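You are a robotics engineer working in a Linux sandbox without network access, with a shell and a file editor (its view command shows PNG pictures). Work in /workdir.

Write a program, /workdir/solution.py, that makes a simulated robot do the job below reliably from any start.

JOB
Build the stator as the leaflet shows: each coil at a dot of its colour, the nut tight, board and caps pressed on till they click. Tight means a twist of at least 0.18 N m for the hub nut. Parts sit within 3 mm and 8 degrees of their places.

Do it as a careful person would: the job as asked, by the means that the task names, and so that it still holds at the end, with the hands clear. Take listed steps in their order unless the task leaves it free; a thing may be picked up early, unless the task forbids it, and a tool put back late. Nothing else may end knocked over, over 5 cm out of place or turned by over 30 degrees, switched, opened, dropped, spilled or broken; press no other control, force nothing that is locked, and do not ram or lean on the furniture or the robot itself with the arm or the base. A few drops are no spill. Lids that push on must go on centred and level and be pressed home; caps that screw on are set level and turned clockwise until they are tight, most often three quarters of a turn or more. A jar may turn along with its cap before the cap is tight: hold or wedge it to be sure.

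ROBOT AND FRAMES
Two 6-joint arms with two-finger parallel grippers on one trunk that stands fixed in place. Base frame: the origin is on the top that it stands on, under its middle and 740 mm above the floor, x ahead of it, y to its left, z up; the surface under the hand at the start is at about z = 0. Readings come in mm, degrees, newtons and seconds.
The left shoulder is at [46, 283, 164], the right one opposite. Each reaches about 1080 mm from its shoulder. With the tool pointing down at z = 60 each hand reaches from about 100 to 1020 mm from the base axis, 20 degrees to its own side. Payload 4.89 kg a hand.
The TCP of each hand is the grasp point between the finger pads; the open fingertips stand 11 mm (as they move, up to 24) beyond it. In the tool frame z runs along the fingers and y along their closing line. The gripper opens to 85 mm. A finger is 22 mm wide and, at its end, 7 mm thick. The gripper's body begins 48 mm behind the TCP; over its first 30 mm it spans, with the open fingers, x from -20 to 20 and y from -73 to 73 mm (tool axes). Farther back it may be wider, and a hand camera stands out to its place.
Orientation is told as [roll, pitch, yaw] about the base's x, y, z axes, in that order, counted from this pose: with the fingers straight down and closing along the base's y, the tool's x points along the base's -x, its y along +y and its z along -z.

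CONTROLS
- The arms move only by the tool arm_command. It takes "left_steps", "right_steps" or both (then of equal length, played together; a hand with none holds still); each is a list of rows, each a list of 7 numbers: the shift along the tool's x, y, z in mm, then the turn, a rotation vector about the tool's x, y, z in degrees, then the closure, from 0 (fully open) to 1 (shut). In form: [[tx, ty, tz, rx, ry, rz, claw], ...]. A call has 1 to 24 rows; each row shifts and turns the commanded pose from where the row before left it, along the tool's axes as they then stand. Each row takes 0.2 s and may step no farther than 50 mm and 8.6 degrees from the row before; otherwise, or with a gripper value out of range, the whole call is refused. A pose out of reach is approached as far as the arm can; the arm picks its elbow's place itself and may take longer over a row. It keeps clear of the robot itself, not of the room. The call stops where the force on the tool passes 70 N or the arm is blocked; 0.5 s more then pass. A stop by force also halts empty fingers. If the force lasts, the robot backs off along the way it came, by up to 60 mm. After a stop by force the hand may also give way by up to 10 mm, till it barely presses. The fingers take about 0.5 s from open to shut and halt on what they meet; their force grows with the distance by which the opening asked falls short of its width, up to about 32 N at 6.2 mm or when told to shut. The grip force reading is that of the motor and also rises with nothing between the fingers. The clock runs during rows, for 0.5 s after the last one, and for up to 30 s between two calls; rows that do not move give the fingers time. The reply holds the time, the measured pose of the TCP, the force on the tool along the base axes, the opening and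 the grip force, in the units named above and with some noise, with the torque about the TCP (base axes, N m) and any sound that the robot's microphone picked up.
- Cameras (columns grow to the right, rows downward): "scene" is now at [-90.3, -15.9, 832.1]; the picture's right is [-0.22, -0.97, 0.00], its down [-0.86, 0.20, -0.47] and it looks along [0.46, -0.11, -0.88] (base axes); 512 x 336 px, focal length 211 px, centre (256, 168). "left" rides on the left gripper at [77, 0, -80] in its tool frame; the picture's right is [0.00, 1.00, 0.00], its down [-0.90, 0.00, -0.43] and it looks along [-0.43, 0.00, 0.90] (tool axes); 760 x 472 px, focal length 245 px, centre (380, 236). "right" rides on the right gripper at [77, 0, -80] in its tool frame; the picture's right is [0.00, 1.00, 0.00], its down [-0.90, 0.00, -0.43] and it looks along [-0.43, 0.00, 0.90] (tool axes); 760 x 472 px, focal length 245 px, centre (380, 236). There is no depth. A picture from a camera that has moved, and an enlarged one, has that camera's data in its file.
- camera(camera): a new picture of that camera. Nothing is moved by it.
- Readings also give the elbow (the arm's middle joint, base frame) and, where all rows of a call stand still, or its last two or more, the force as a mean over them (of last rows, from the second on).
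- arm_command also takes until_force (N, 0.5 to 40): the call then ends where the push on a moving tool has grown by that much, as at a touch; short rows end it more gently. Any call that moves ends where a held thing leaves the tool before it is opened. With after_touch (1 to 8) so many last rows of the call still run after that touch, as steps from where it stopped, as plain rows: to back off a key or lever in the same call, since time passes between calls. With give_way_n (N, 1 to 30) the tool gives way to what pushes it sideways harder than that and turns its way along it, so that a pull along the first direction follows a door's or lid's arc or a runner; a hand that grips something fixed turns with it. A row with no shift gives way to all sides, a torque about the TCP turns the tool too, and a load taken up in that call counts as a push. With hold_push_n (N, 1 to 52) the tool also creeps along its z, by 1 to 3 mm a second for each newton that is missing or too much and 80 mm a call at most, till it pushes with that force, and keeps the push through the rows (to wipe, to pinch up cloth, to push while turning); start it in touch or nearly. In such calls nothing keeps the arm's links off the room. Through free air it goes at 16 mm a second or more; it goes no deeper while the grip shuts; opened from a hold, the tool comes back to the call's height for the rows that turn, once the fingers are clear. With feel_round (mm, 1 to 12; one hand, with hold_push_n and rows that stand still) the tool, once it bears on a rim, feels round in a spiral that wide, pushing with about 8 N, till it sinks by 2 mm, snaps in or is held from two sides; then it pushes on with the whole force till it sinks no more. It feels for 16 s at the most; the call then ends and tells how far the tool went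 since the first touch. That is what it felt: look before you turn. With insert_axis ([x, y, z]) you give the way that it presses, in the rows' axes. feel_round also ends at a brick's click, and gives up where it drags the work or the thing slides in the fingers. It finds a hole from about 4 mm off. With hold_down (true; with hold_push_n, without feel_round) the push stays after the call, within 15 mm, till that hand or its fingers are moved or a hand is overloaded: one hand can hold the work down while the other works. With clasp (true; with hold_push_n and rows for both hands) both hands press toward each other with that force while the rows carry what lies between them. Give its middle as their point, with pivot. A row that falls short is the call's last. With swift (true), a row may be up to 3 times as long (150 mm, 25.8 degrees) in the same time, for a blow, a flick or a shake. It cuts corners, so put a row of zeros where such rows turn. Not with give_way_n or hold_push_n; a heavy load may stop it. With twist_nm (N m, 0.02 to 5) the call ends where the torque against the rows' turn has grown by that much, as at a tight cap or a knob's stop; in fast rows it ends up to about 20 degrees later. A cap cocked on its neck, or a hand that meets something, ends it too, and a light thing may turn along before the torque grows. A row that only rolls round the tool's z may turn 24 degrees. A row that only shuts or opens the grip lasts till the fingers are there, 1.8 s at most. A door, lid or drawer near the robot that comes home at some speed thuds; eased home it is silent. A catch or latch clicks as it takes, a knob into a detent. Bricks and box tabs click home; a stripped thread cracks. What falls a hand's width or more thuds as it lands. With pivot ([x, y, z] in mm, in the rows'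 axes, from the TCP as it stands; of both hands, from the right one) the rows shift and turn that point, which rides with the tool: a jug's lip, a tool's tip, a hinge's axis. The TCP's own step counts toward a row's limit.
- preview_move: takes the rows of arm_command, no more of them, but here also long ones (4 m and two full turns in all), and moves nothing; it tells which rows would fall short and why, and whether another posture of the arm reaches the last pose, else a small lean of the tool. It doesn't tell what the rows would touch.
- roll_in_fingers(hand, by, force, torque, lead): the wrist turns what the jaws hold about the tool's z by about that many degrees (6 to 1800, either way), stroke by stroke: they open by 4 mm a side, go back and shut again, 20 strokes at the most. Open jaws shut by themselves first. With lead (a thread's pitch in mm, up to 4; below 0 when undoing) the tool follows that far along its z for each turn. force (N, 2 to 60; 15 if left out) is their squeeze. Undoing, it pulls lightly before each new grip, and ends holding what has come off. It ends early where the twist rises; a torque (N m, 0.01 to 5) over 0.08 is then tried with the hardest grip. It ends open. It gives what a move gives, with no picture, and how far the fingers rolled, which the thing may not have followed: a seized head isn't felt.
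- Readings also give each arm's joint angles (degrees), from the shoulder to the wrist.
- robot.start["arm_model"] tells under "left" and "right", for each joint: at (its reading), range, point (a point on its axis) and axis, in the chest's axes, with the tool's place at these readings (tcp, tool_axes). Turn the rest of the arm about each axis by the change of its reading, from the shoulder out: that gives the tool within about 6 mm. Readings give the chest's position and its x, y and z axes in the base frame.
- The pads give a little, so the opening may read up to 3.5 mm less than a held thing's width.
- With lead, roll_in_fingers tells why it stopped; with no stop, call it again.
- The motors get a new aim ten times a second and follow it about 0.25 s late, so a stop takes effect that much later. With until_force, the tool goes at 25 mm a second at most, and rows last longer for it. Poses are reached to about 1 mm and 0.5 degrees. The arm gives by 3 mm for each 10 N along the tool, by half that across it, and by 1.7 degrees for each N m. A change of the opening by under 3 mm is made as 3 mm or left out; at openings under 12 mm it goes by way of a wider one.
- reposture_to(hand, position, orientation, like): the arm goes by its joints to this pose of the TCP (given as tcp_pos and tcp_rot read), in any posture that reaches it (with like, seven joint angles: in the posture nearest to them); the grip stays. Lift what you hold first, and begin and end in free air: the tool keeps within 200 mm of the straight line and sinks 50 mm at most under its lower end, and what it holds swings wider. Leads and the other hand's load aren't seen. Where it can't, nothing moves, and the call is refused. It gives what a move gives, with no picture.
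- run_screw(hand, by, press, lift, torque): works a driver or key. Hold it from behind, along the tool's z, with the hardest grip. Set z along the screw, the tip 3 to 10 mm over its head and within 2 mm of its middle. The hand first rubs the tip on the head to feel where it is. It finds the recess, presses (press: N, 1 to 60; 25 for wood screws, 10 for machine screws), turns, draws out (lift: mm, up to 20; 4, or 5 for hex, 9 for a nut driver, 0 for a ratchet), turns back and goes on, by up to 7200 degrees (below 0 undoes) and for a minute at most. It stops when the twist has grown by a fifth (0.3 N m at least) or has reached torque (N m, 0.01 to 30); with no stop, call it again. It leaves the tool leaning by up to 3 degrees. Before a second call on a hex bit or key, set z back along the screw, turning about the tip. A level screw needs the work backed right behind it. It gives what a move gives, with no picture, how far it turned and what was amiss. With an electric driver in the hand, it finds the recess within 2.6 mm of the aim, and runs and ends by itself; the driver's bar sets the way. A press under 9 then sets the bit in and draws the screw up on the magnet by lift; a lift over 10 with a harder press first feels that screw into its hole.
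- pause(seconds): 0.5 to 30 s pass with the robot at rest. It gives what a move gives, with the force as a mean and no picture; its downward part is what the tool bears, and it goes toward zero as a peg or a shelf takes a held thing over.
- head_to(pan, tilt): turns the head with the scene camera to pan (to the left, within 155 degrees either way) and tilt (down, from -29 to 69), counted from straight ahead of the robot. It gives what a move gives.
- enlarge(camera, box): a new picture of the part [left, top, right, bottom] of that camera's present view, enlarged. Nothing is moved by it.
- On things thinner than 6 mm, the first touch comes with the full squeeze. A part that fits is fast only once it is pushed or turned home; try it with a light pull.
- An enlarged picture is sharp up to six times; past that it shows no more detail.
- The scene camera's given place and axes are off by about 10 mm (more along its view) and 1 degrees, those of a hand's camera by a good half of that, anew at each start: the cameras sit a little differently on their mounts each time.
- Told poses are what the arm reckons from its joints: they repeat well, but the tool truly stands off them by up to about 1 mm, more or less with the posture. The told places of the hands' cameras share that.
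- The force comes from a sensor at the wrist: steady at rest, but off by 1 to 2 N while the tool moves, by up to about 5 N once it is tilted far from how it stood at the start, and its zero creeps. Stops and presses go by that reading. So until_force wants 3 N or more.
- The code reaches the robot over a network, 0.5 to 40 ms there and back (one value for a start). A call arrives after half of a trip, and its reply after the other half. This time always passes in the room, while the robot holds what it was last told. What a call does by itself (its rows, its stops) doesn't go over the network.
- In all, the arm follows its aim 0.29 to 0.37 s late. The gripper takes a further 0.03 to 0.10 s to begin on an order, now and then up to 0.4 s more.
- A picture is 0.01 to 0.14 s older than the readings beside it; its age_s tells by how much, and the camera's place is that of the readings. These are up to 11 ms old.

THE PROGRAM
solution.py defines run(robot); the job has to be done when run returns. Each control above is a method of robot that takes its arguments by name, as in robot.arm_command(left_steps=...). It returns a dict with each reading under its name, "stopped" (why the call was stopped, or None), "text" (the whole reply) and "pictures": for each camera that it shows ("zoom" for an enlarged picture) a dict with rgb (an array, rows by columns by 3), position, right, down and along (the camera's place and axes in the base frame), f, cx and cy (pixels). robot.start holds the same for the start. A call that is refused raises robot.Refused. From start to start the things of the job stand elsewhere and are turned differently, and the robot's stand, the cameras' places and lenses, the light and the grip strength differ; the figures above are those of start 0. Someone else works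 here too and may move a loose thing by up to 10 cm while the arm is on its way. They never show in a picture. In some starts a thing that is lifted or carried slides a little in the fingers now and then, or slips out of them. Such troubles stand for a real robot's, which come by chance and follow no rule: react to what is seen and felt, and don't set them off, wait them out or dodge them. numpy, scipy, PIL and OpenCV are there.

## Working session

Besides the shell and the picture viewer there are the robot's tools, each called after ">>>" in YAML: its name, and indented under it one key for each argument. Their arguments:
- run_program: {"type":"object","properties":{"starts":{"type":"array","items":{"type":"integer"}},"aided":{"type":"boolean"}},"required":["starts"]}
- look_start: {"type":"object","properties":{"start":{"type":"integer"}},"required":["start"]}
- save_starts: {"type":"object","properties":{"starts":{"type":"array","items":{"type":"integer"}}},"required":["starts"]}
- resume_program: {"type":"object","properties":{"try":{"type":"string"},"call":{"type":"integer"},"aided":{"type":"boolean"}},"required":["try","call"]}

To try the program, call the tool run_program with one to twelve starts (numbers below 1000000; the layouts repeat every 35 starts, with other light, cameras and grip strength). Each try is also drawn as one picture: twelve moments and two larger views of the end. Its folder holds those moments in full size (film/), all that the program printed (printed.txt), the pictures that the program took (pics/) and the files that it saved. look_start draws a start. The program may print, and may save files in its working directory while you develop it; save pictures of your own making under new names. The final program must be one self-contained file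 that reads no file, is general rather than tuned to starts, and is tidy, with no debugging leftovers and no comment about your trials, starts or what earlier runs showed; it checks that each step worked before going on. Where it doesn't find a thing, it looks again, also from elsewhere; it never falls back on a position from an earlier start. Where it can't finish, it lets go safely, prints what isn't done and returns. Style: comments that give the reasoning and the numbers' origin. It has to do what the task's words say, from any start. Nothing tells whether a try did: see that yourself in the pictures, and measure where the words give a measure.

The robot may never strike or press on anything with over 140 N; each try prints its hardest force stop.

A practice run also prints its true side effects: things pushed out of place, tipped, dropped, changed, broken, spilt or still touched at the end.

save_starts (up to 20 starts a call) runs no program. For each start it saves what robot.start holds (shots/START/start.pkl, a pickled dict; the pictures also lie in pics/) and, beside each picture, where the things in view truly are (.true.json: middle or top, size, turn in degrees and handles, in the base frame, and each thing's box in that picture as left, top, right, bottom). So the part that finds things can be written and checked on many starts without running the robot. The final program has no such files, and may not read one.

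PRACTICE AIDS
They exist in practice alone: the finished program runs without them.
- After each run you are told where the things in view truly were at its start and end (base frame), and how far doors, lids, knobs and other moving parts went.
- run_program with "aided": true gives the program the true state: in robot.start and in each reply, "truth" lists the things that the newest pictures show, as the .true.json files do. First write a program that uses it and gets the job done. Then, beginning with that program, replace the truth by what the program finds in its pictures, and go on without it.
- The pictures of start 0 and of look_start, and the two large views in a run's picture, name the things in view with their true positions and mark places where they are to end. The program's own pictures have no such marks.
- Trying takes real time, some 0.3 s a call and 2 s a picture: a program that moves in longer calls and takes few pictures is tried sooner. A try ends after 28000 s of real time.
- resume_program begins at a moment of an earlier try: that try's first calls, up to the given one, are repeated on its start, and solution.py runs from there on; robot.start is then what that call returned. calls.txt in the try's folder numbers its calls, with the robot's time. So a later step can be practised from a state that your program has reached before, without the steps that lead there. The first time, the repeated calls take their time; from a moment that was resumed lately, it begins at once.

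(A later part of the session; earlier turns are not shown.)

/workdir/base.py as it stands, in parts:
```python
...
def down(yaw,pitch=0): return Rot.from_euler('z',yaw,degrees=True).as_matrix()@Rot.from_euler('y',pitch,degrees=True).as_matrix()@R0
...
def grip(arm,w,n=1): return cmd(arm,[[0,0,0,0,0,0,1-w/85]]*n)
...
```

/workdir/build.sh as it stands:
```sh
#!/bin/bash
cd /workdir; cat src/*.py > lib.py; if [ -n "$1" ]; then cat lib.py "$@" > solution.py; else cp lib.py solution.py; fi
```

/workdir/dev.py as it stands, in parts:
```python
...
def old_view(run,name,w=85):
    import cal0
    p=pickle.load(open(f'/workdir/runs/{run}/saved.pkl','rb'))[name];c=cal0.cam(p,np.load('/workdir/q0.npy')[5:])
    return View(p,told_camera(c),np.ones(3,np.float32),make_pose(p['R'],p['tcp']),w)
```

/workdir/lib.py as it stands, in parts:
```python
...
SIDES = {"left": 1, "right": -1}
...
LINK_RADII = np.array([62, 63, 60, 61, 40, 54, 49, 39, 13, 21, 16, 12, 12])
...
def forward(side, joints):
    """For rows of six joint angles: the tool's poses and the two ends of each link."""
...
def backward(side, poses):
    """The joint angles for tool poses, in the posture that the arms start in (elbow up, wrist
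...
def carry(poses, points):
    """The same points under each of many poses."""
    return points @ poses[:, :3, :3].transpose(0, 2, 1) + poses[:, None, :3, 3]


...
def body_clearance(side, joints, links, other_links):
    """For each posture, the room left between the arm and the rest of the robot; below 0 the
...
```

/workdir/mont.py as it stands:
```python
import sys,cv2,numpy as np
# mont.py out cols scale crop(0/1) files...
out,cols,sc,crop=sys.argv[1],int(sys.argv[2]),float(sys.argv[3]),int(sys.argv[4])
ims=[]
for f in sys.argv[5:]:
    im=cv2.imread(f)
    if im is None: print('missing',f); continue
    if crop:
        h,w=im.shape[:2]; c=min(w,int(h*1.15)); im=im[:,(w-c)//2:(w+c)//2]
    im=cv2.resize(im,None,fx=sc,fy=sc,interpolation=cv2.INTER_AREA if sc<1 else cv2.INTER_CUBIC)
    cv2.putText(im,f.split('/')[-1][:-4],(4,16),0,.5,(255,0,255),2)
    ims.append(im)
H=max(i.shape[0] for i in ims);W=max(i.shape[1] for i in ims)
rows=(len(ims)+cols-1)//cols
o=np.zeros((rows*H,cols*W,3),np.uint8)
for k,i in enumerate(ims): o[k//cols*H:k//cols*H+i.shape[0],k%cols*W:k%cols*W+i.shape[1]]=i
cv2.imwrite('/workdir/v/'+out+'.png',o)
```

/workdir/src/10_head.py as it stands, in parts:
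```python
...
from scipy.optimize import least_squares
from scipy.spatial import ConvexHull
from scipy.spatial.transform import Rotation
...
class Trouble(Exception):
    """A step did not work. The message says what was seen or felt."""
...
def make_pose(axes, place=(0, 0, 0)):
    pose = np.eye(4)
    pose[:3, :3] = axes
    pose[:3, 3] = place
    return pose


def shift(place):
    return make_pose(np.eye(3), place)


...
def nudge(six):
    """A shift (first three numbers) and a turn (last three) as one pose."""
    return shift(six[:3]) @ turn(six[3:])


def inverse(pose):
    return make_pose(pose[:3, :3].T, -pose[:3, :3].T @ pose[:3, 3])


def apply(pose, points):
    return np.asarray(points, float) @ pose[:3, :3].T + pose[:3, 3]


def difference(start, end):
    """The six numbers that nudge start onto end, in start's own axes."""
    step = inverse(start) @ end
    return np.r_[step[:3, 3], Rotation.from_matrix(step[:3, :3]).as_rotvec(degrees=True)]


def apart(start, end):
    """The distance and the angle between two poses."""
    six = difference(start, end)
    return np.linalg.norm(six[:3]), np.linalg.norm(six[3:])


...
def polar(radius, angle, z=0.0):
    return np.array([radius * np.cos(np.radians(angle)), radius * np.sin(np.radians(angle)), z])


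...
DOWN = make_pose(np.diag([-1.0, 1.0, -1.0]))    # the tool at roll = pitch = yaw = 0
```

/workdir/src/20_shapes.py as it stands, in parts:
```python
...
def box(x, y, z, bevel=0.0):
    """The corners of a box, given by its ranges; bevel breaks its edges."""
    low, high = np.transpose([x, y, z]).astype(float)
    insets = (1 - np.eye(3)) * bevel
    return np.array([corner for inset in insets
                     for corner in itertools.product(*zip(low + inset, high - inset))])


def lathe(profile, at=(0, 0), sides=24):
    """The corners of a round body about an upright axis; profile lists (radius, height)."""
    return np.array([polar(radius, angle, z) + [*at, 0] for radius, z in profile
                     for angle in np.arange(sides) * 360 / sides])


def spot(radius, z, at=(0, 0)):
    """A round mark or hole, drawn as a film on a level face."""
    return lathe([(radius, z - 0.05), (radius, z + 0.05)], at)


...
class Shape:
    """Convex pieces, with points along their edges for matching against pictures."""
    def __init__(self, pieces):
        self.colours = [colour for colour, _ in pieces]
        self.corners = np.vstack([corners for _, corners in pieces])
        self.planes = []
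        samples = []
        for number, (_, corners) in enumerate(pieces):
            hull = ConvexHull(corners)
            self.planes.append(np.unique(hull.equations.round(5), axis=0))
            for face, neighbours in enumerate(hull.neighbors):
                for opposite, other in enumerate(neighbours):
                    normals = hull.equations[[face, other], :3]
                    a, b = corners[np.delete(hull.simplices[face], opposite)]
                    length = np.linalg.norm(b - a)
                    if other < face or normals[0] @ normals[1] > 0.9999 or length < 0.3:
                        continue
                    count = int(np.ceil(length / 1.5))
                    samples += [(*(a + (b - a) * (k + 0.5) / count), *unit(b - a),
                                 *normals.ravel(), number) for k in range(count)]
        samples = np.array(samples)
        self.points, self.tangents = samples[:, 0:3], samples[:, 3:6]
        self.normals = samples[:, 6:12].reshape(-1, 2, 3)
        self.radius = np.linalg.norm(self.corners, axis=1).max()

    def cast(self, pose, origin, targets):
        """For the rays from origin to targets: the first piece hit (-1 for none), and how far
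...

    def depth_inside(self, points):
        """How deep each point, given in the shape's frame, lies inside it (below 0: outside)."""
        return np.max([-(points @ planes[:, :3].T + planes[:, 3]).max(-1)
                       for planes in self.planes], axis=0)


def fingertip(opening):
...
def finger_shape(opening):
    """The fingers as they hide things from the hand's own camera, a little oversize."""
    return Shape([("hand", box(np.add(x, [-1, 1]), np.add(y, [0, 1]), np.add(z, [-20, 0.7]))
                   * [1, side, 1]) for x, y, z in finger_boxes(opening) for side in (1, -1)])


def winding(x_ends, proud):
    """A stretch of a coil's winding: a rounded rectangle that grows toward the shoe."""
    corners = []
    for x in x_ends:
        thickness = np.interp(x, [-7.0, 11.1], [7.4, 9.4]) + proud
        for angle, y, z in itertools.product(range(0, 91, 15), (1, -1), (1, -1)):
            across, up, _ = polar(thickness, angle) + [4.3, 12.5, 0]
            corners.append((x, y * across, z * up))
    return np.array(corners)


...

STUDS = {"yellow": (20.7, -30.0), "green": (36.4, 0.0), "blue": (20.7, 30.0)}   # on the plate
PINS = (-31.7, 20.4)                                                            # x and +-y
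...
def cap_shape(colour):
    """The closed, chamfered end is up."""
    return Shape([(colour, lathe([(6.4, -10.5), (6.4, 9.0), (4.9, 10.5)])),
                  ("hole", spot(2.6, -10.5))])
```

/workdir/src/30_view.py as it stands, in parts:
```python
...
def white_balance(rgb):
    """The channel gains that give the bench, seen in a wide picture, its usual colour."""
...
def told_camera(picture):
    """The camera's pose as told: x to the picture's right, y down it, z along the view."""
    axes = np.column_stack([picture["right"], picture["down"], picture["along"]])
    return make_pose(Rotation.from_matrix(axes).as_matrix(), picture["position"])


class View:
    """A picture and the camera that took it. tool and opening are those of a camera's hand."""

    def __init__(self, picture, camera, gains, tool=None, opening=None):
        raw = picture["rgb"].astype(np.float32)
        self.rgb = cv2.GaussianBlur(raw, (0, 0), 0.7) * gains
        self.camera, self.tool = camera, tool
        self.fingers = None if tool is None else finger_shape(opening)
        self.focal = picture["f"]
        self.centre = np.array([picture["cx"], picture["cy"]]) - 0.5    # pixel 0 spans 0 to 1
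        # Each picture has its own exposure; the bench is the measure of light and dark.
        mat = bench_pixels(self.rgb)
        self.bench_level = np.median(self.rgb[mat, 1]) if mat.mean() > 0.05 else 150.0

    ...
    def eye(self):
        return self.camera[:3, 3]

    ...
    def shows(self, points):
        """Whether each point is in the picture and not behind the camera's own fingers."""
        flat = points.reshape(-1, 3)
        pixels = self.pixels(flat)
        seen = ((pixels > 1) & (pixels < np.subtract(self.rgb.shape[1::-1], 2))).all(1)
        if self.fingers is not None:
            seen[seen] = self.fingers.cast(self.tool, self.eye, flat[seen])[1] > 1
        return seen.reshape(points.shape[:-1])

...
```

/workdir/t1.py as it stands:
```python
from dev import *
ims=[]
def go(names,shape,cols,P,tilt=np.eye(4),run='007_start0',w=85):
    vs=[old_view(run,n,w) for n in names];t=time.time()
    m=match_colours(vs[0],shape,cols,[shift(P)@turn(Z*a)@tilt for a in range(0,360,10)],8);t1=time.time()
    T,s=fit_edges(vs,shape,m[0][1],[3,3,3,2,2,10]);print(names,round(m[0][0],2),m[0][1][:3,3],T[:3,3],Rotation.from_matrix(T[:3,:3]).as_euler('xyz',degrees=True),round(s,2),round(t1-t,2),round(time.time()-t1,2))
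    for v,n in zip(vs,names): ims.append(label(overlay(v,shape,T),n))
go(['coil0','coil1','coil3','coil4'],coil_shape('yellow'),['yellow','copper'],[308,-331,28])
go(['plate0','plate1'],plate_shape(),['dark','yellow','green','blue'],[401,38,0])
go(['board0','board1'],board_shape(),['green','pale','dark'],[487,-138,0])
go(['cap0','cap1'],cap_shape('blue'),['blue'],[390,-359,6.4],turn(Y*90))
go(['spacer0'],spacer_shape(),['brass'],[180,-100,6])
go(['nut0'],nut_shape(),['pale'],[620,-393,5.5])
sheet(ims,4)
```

View /workdir/v/a.png

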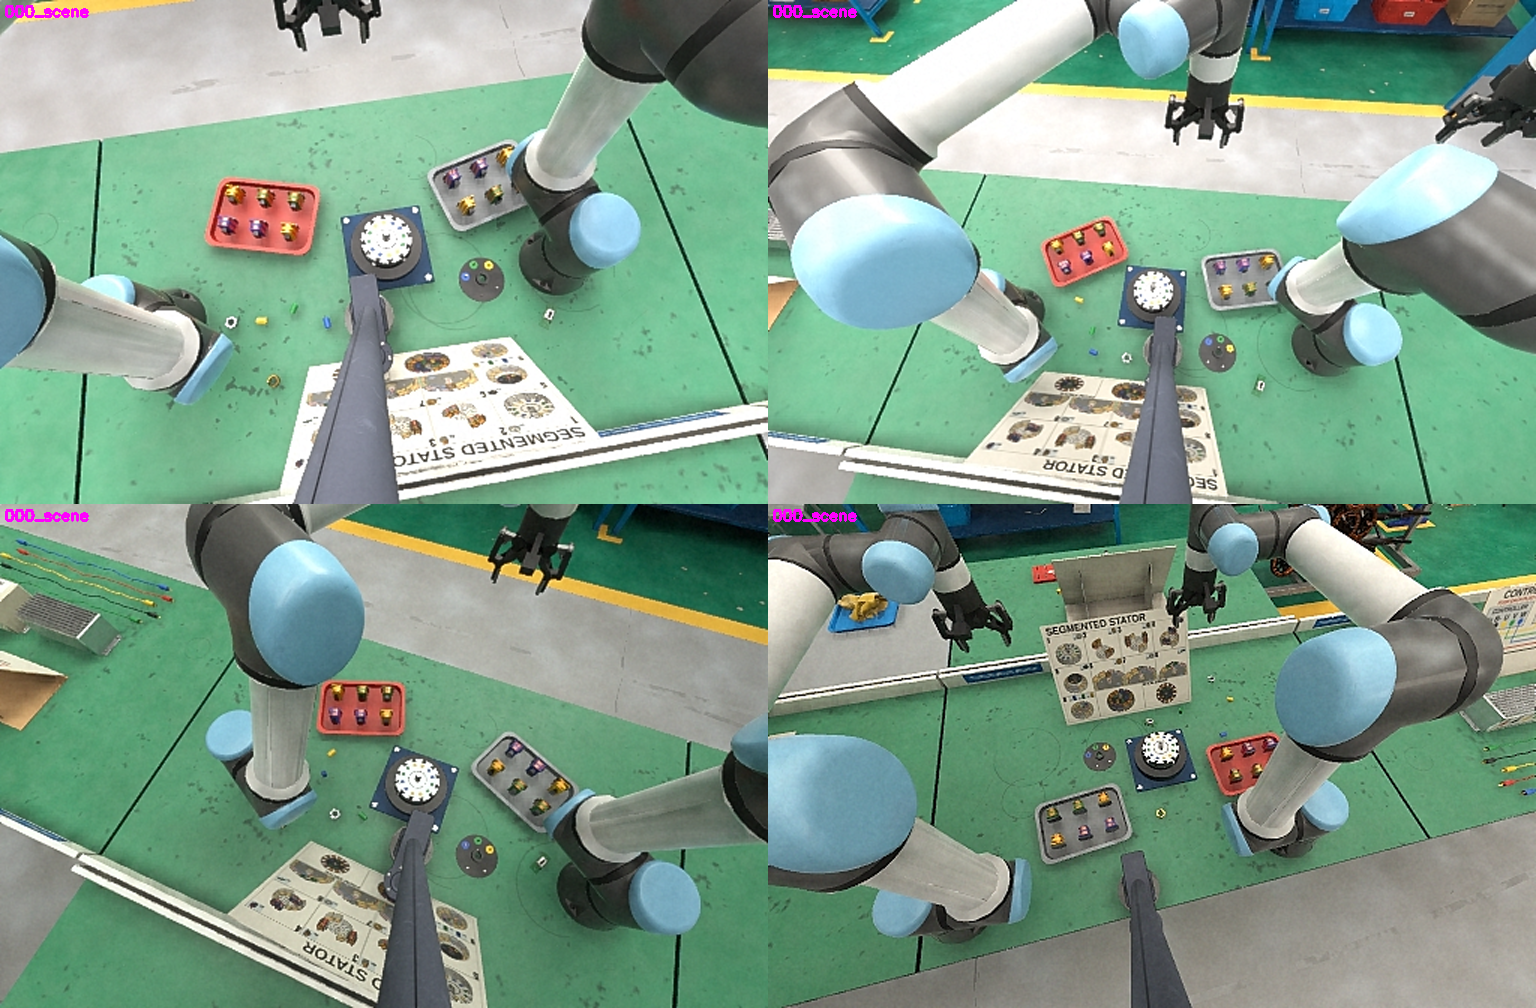

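```bash
cd /workdir && python mont.py a 2 1.0 0 runs/008_start1/pics/013_left.png runs/008_start1/pics/016_left.png runs/008_start1/pics/018_scene.png runs/008_start1/pics/020_scene.png shots/0/pics/000_left.png shots/0/pics/000_right.png
```

```text
(no output)
```

View /workdir/v/a.png

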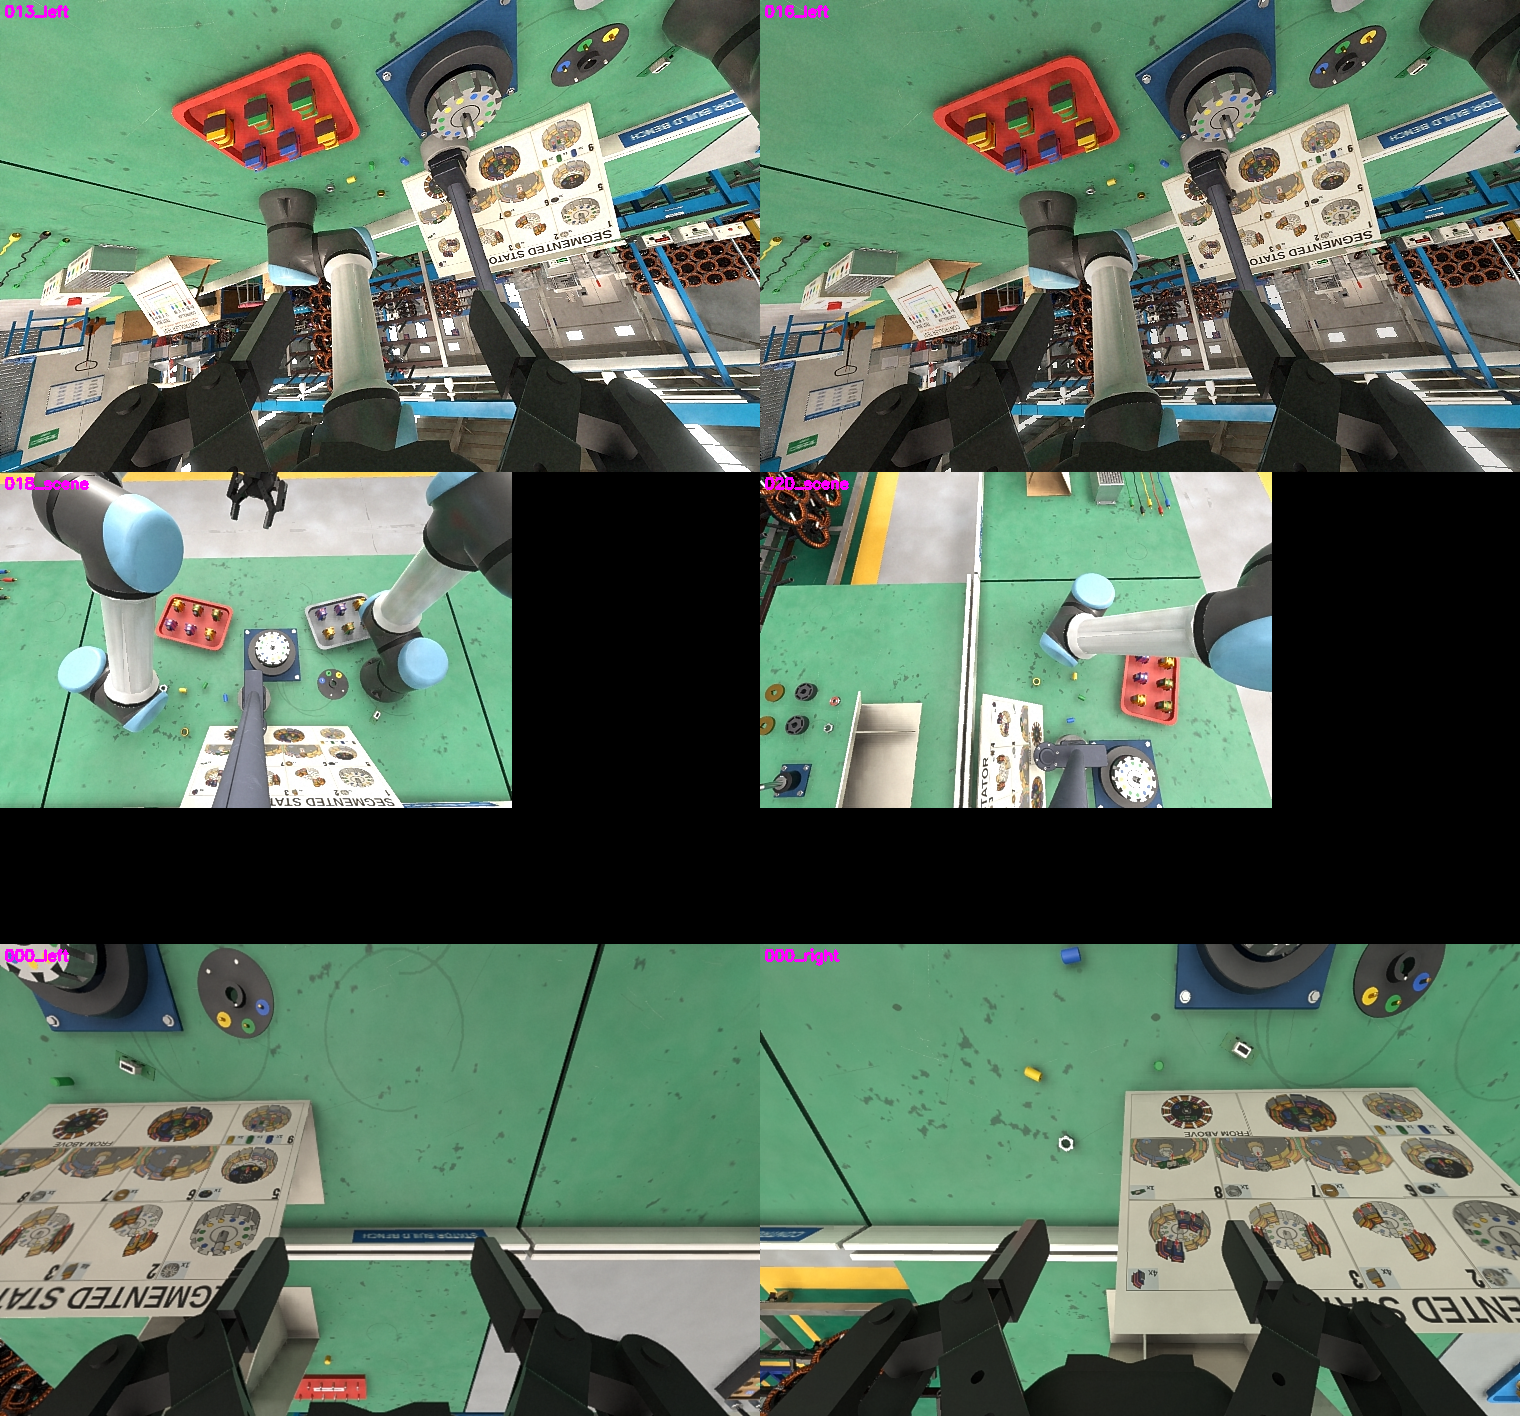

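```bash
cd /workdir
python - <<'EOF'
import re
p='/workdir/src/20_shapes.py';s=open(p).read()
s=s.replace('''        self.corners = np.vstack([corners for _, corners in pieces])
''','''        self.pieces = [corners for _, corners in pieces]
        self.corners = np.vstack(self.pieces)
''')
s=s.replace("for number, (_, corners) in enumerate(pieces):","for number, corners in enumerate(self.pieces):")
s=s.replace('''    def depth_inside(self, points):
        """How deep each point, given in the shape's frame, lies inside it (below 0: outside)."""
        return np.max([-(points @ planes[:, :3].T + planes[:, 3]).max(-1)
                       for planes in self.planes], axis=0)

''','')
s=s.replace("corners.append((x, y * across, z * up))","corners.append((x, y * across, z * up))")
s=s.replace('''        thickness = np.interp(x, [-7.0, 11.1], [7.4, 9.4]) + proud
        for angle, y, z in itertools.product(range(0, 91, 15), (1, -1), (1, -1)):
            across, up, _ = polar(thickness, angle) + [4.3, 12.5, 0]
''','''        thickness = np.interp(x, [-7.0, 11.1], [7.4, 9.4]) + proud
        for angle, y, z in itertools.product(range(0, 91, 15), (1, -1), (1, -1)):
            across, up, _ = polar(thickness, angle) + [4.3, 21.9 - thickness, 0] + proud * Y
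''')
s=s.replace('''STUDS = {''','''DOTS = ["yellow", "yellow", "green", "green", "blue", "blue"] * 2     # from the key, anticlockwise
DOT_PLACES = np.array([polar(37, 30 * number, 73) for number in range(12)])
KEY_PLACE = np.array([9.0, 0, 87])


def hub_shape():
    """The hub on its fixture. x runs toward the key; the origin is on the bench."""
    pieces = [("blue", lathe([(88, 0), (88, 13)])), ("dark", lathe([(75, 13), (75, 36)])),
              ("pale", lathe([(45, 49), (45, 73)])), ("steel", lathe([(7.4, 73), (7.4, 112)], sides=12)),
              ("dark", box((7.5, 10.2), (-2, 2), (73, 87)))]
    return Shape(pieces + [(colour, spot(4.8, 73, at[:2])) for colour, at in zip(DOTS, DOT_PLACES)])


STUDS = {''')
s=s.replace("[(6.4, -10.5), (6.4, 9.0), (4.9, 10.5)]","[(6.5, -10.8), (6.5, 9.1), (4.9, 10.8)]").replace("spot(2.6, -10.5)","spot(2.6, -10.8)")
open(p,'w').write(s)
EOF
cat > src/50_room.py <<'EOF'
# ---------------------------------------------------------------------------------------------
# The room, as a map of heights, and ways through it
# ---------------------------------------------------------------------------------------------

MAP_CELL, MAP_CORNER, MAP_SIZE = 1.5, np.array([-800, -1200]), (1320, 1600)
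UNKNOWN = 300           # taken as the height of all unseen; the leaflet, at 265, is the tallest
HEADROOM = 15           # kept under hand and load while travelling


def map_cells(points, cell=MAP_CELL):
    return (np.asarray(points)[..., :2] - MAP_CORNER) / cell


def map_values(image, points):
    """The values of a map, of any cell size, under the points."""
    cells = map_cells(points, MAP_CELL * MAP_SIZE[0] / len(image)).astype(int)
    return image[np.clip(cells[..., 0], 0, image.shape[0] - 1),
                 np.clip(cells[..., 1], 0, image.shape[1] - 1)]


def paint(heights, corners):
    """Raises the map under a convex piece to that piece's top."""
    cells = np.clip(map_cells(corners).astype(np.int32), 0, np.subtract(MAP_SIZE, 1))
    low, high = cells.min(0), cells.max(0) + 1
    patch = heights[low[0]:high[0], low[1]:high[1]]
    outline = cv2.convexHull((cells - low)[:, ::-1].astype(np.int32))
    np.maximum(patch, cv2.fillConvexPoly(np.zeros_like(patch), outline, round(corners[:, 2].max())),
               out=patch)


def disc(radius):
    return cv2.getStructuringElement(cv2.MORPH_ELLIPSE, (2 * radius + 1, 2 * radius + 1))


class Terrain:
    """The ground with things on it. The maps differ in how far the things are widened: by 1.5 mm
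    for the fingers at work, 6 for comfort, 18 for travelling and 72 for the axes of the links."""

    def __init__(self, ground, things):
        heights = ground.copy()
        for shape, pose in things:
            for corners in shape.pieces:
                paint(heights, apply(pose, corners))
        self.tight = cv2.dilate(heights, disc(1))
        coarse = cv2.dilate(heights, np.ones((4, 4), np.uint8), anchor=(0, 0))[::4, ::4].copy()
        self.roomy, self.wide, self.widest = (cv2.dilate(coarse, disc(size)) for size in (1, 3, 12))

    @staticmethod
    def headroom(heights, points):
        """The least height of each set of points above a map."""
        return (points[..., 2] - map_values(heights, points)).min(-1)

    def link_headroom(self, links):
        ends = links[:, 2:7, :, None]
        spines = ends[:, :, 0] + np.linspace(0, 1, 7)[:, None] * (ends[:, :, 1] - ends[:, :, 0])
        return (self.headroom(self.widest, spines) - LINK_RADII[2:7]).min(1)


class Space:
    """Where one arm can be, with what it holds, while the other stands still."""

    def __init__(self, side, terrain, other_links, outline, loaded=False):
        self.side, self.terrain, self.other_links = side, terrain, other_links
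        self.outline, self.loaded = outline, loaded

    def clearance(self, joints):
        """The room between the arm and the robot's body or, for its links, the terrain."""
        reached = np.isfinite(joints).all(1)
        links = forward(self.side, joints[reached])[1]
        room = np.full(len(joints), -np.inf)
        room[reached] = np.minimum(body_clearance(self.side, joints[reached], links, self.other_links),
                                   self.terrain.link_headroom(links) + 10)
        return room

    def headroom(self, poses):
        return self.terrain.headroom(self.terrain.wide, carry(poses, self.outline))

    def lifts(self, poses):
        """How far each pose must go straight up before the hand may travel sideways."""
        return np.maximum(HEADROOM + 2 - self.headroom(poses), 0)

    def column_clearance(self, poses):
        """The least clearance at each pose and on the way up from it."""
        lifts, room = self.lifts(poses), np.full(len(poses), np.inf)
        for share in (0, 0.5, 1):
            raised = poses.copy()
            raised[:, 2, 3] += share * lifts
            room = np.minimum(room, self.clearance(backward(self.side, raised)))
        return room

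    def free(self, joints, margin):
        poses = forward(self.side, joints)[0]
        allowed = (self.clearance(joints) >= margin) & (self.headroom(poses) >= HEADROOM)
        if self.loaded:                 # a part that slips out should land where it can be fetched
            allowed &= map_values(self.terrain.wide, poses[:, :3, 3]) < UNKNOWN
        return allowed

    def route(self, start, end):
        """Joint angles for the corners of a free way between two poses, or None. It is the
        shortest way through a set of stops whose legs all prove free; the set grows at need."""
        weights = np.array([1, 1, 1, 0.5, 0.5, 0.25])    # the wrist joints move least of the arm
        stops = backward(self.side, [shift(Z * lift) @ pose for lift in (0, 25, 70, 150, 280)
                                     for pose in (start, end)])
        margin = min(20, self.clearance(stops[:2]).min() - 1)
        if not np.isfinite(margin):
            return None
        usable = np.isfinite(stops).all(1)
        usable[2:][usable[2:]] = self.free(stops[2:][usable[2:]], margin)
        stops, verdicts, dice = stops[usable], {}, np.random.default_rng(0)

        def leg_is_free(leg):
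            if leg not in verdicts:
                a, b = stops[list(leg)]
                count = int(np.abs((b - a) * weights).sum() / 1.2) + 3
                verdicts[leg] = self.free(np.linspace(a, b, count)[1:-1], margin).all()
            return verdicts[leg]

        for spread in (10, 20, 30, 40, 50, 50):
            lengths = np.linalg.norm((stops[:, None] - stops) * weights, axis=2) + 3
            while True:
                for (a, b), is_free in verdicts.items():
                    if not is_free:
                        lengths[a, b] = lengths[b, a] = 0
                before = csgraph.dijkstra(lengths, indices=1, return_predecessors=True)[1]
                if before[0] < 0:
                    break
                way = [0]
                while way[-1] != 1:
                    way.append(before[way[-1]])
                if all(leg_is_free(tuple(sorted(leg))) for leg in zip(way, way[1:])):
                    return stops[way]
            mixes = stops[0] + dice.uniform(0, 1, (120, 6)) * (stops[1] - stops[0])
            noise = dice.normal(0, spread, mixes.shape)
            noise[:, 3] = noise[:, 1] + noise[:, 2] + noise[:, 3] / 2       # keeps the tool down
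            stops = np.vstack([stops, (mixes + noise)[self.free(mixes + noise, margin)][:30]])
        return None


EOF
cat > src/60_arm.py <<'EOF'
# ---------------------------------------------------------------------------------------------
# One arm with its gripper and camera
# ---------------------------------------------------------------------------------------------

FULL_OPENING = 85
CAMERA_PLACE = np.array([76.0, 0, -80])         # in the tool's frame
ROW_SHIFT, ROW_TURN = 40, 7.5                   # a little under the limits of a row


class Slipped(Trouble):
    """The held part has left the fingers."""


def straight(start, end, step=ROW_SHIFT):
    """Evenly spaced poses from start (left out) to end."""
    six = difference(start, end)
    count = int(np.ceil(max(np.linalg.norm(six[:3]) / step, np.linalg.norm(six[3:]) / ROW_TURN, 1)))
    return [start @ nudge(six * (k + 1) / count) for k in range(count)]


class Arm:
    """Rows add to the pose last commanded, not to the pose reached, so that pose is kept as aim.
    The arm may end up to 1 mm short of its aim, but only along the way that it last went."""

    def __init__(self, robot, name):
        self.robot, self.name, self.side = robot, name, SIDES[name]
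        self.read(robot.start)
        self.aim, self.opening_asked = self.pose, FULL_OPENING
        self.gains = white_balance(robot.start["pictures"][name]["rgb"])
        self.camera_error = np.eye(4)           # the true camera in the frame of the told one
        self.hold = None

    def read(self, reply):
        angles = Rotation.from_euler("xyz", reply[f"{self.name}_tcp_rot"], degrees=True)
        self.pose = make_pose(angles.as_matrix(), reply[f"{self.name}_tcp_pos"]) @ DOWN
        self.opening = reply[f"{self.name}_gripper_width"]
        self.force = np.array(reply[f"{self.name}_contact_force"], float)
        self.joints = np.delete(reply[f"{self.name}_joint angles"], 2)      # a fixed place-holder

    @property
    def links(self):
        return forward(self.side, self.joints)[1][0]

    def call(self, control, **arguments):
        try:
            reply = getattr(self.robot, control)(**arguments)
        except self.robot.Refused as refusal:
            raise Trouble(f"{control} was refused: {refusal}") from refusal
        self.read(reply)
        return reply

    def follow(self, poses, **options):
        """Plays one row for each pose. Gives the last reply, which tells of a stop."""
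        claw = float(np.clip(1 - self.opening_asked / FULL_OPENING, 0, 1))
        for first in range(0, len(poses), 24):
            chunk = [self.aim] + poses[first:first + 24]
            rows = [[*difference(a, b).tolist(), claw] for a, b in zip(chunk, chunk[1:])]
            reply = self.call("arm_command", **{f"{self.name}_steps": rows}, **options)
            self.aim = chunk[-1]
            distance, angle = apart(self.pose, self.aim)
            astray = distance > 6 or angle > 3
            if reply["stopped"] or astray:
                self.aim = self.pose
            if self.hold and self.opening < self.hold.grip.width - 4.5:
                raise Slipped(f"the {self.hold.part.name} has left the fingers")
            if reply["stopped"]:
                break
            if astray and not options:
                raise Trouble(f"the {self.name} arm ended {distance:.0f} mm short of its aim")
        return reply

    def move(self, poses):
        """Goes through free air; two still rows let the arm settle for a picture."""
        reply = self.follow(poses + poses[-1:] * 2)
        if reply["stopped"]:
            raise Trouble(f"the {self.name} arm was stopped: {reply['stopped']}")

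    def rise(self, height, step=12):
        """After a move straight up or down, the pose read is the aim, to 0.15 mm sideways."""
        self.move(straight(self.aim, shift(Z * height) @ self.aim, step))
        self.aim = self.pose

    def settle_on(self, goal):
        """Comes onto a nearby pose from just above, till it is met to 0.25 mm sideways."""
        for _ in range(3):
            over = shift(Z * 4) @ goal
            self.move(straight(self.aim, over, 12) + [over, goal])
            self.aim = self.pose
            if np.linalg.norm((self.pose - goal)[:2, 3]) < 0.25 and apart(self.pose, goal)[1] < 0.3:
                return

    def lower(self, z, step, force=5):
        """Goes straight down to height z, or till it touches. Tells whether it touched."""
        goal = shift(Z * (z - self.aim[2, 3])) @ self.aim
        return bool(self.follow(straight(self.aim, goal, step), until_force=force)["stopped"])

    def set_opening(self, opening):
        self.opening_asked = opening
        return self.follow([self.aim] * 2)

    def travel(self, goal, space):
        """Goes straight up till it is clear of things, across by a free way, and straight down."""
        ends = np.array([self.aim, goal])
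        start, end = (shift(Z * lift) @ pose for lift, pose in zip(space.lifts(ends), ends))
        corners = space.route(start, end)
        if corners is None:
            raise Trouble(f"the {self.name} arm has no free way to {goal[:3, 3].round()}")
        # The arm follows 0.3 s late and would cut corners, so it stands still at each of them.
        poses = straight(self.aim, start, 15) + [start]
        for a, b in zip(corners, corners[1:]):
            fine = forward(self.side, np.linspace(a, b, 21))[0]
            pace = np.max([apart(*pair) for pair in zip(fine, fine[1:])], axis=0) * 20
            count = int(np.ceil(max(pace[0] / ROW_SHIFT, pace[1] / ROW_TURN, np.abs(b - a).max() / 8, 1)))
            leg = list(forward(self.side, np.linspace(a, b, count + 1)[1:])[0])
            poses += leg + leg[-1:] * 2
        self.move(poses + straight(end, goal, 20))

    def look(self, target=None, size=None):
        """A picture that spans size mm, top to bottom, around a target; else the whole view."""
        if target is None:
            picture = self.robot.camera(camera=self.name)["pictures"][self.name]
        else:
            wide = self.robot.start["pictures"][self.name]
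            height, width = wide["rgb"].shape[:2]
            start = Arm(self.robot, self.name).pose
            camera = self.pose @ inverse(start) @ told_camera(wide) @ self.camera_error
            x, y, z = apply(inverse(camera), target)
            share = np.clip(wide["f"] * size / z / height, 1 / 6, 1)    # sharp up to six times
            half = np.array([width, height]) * share / 2
            centre = np.clip(np.array([x, y]) * wide["f"] / z + [wide["cx"], wide["cy"]],
                             half, [width, height] - half)
            frame = np.r_[centre - half, centre + half].round().astype(int).tolist()
            picture = self.robot.enlarge(camera=self.name, box=frame)["pictures"]["zoom"]
        return View(picture, self.gains, self.camera_error, self.pose, self.opening)


EOF
python - <<'EOF'
p='/workdir/src/30_view.py';s=open(p).read()
s=s.replace('''    def __init__(self, picture, camera, gains, tool=None, opening=None):
''','''    def __init__(self, picture, gains, error=np.eye(4), tool=None, opening=None):
''').replace('''        self.camera, self.tool = camera, tool
        self.fingers = None if tool is None else finger_shape(opening)
''','''        self.told, self.tool = told_camera(picture), tool
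        self.camera = self.told @ error
        self.blockers = [] if tool is None else [(finger_shape(opening), tool)]
''').replace('''        """Whether each point is in the picture and not behind the camera's own fingers."""''','''        """Whether each point is in the picture and not behind a thing known to be in the way."""''').replace('''        if self.fingers is not None:
            seen[seen] = self.fingers.cast(self.tool, self.eye, flat[seen])[1] > 1
''','''        for shape, pose in self.blockers:
            seen[seen] = shape.cast(pose, self.eye, flat[seen])[1] > 1
''').replace('''"""A picture and the camera that took it. tool and opening are those of a camera's hand."""''','''"""A picture and the camera that took it, which is off its told pose by error. tool and
    opening are those of the hand that it rides on."""''')
open(p,'w').write(s)
p='/workdir/src/10_head.py';s=open(p).read()
s=s.replace("from scipy.spatial import ConvexHull","from scipy.sparse import csgraph\nfrom scipy.spatial import ConvexHull")
open(p,'w').write(s)
p='/workdir/src/60_arm.py';s=open(p).read()
s=s.replace('''        self.gains = white_balance(robot.start["pictures"][name]["rgb"])
''','''        self.first_picture = robot.start["pictures"][name]
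        self.gains = white_balance(self.first_picture["rgb"])
        self.mount = inverse(self.pose) @ told_camera(self.first_picture)
''').replace('''            wide = self.robot.start["pictures"][self.name]
            height, width = wide["rgb"].shape[:2]
            start = Arm(self.robot, self.name).pose
            camera = self.pose @ inverse(start) @ told_camera(wide) @ self.camera_error
            x, y, z = apply(inverse(camera), target)
''','''            wide = self.first_picture
            height, width = wide["rgb"].shape[:2]
            x, y, z = apply(inverse(self.pose @ self.mount @ self.camera_error), target)
''')
open(p,'w').write(s)
p='/workdir/dev.py';s=open(p).read()
s=s.replace("return View(p,told_camera(c),np.ones(3,np.float32),make_pose(p['R'],p['tcp']),w)","return View(p,np.ones(3,np.float32),inverse(told_camera(p))@told_camera(c),make_pose(p['R'],p['tcp']),w)")
open(p,'w').write(s)
EOF
./build.sh; python t1.py
```

```text
['coil0', 'coil1', 'coil3', 'coil4'] 0.77 [ 308.   -330.12   28.  ] [ 307.96 -330.34   28.43] [   0.05    0.12 -176.85] 0.76 0.23 0.07
['plate0', 'plate1'] 0.85 [401.    39.43   0.  ] [401.03  37.63   0.42] [ 0.74 -0.13 14.07] 0.44 0.4 0.05
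['board0', 'board1'] 0.47 [ 487.   -138.82    0.  ] [ 486.69 -138.46    0.41] [  0.63  -0.66 -27.79] 0.77 0.24 0.03
['cap0', 'cap1'] 0.97 [ 389.4 -358.4    6.4] [ 389.32 -358.43    6.51] [171.53  89.43  91.08] 0.77 0.1 0.01
['spacer0'] 0.93 [180.  -99.4   6. ] [180.01 -99.14  -1.03] [-0.16  0.01 10.37] 0.73 0.12 0.01
['nut0'] 0.84 [ 619.4 -394.2    5.5] [ 619.62 -393.66    8.24] [-1.4   1.04 53.66] 0.99 0.13 0.01
```

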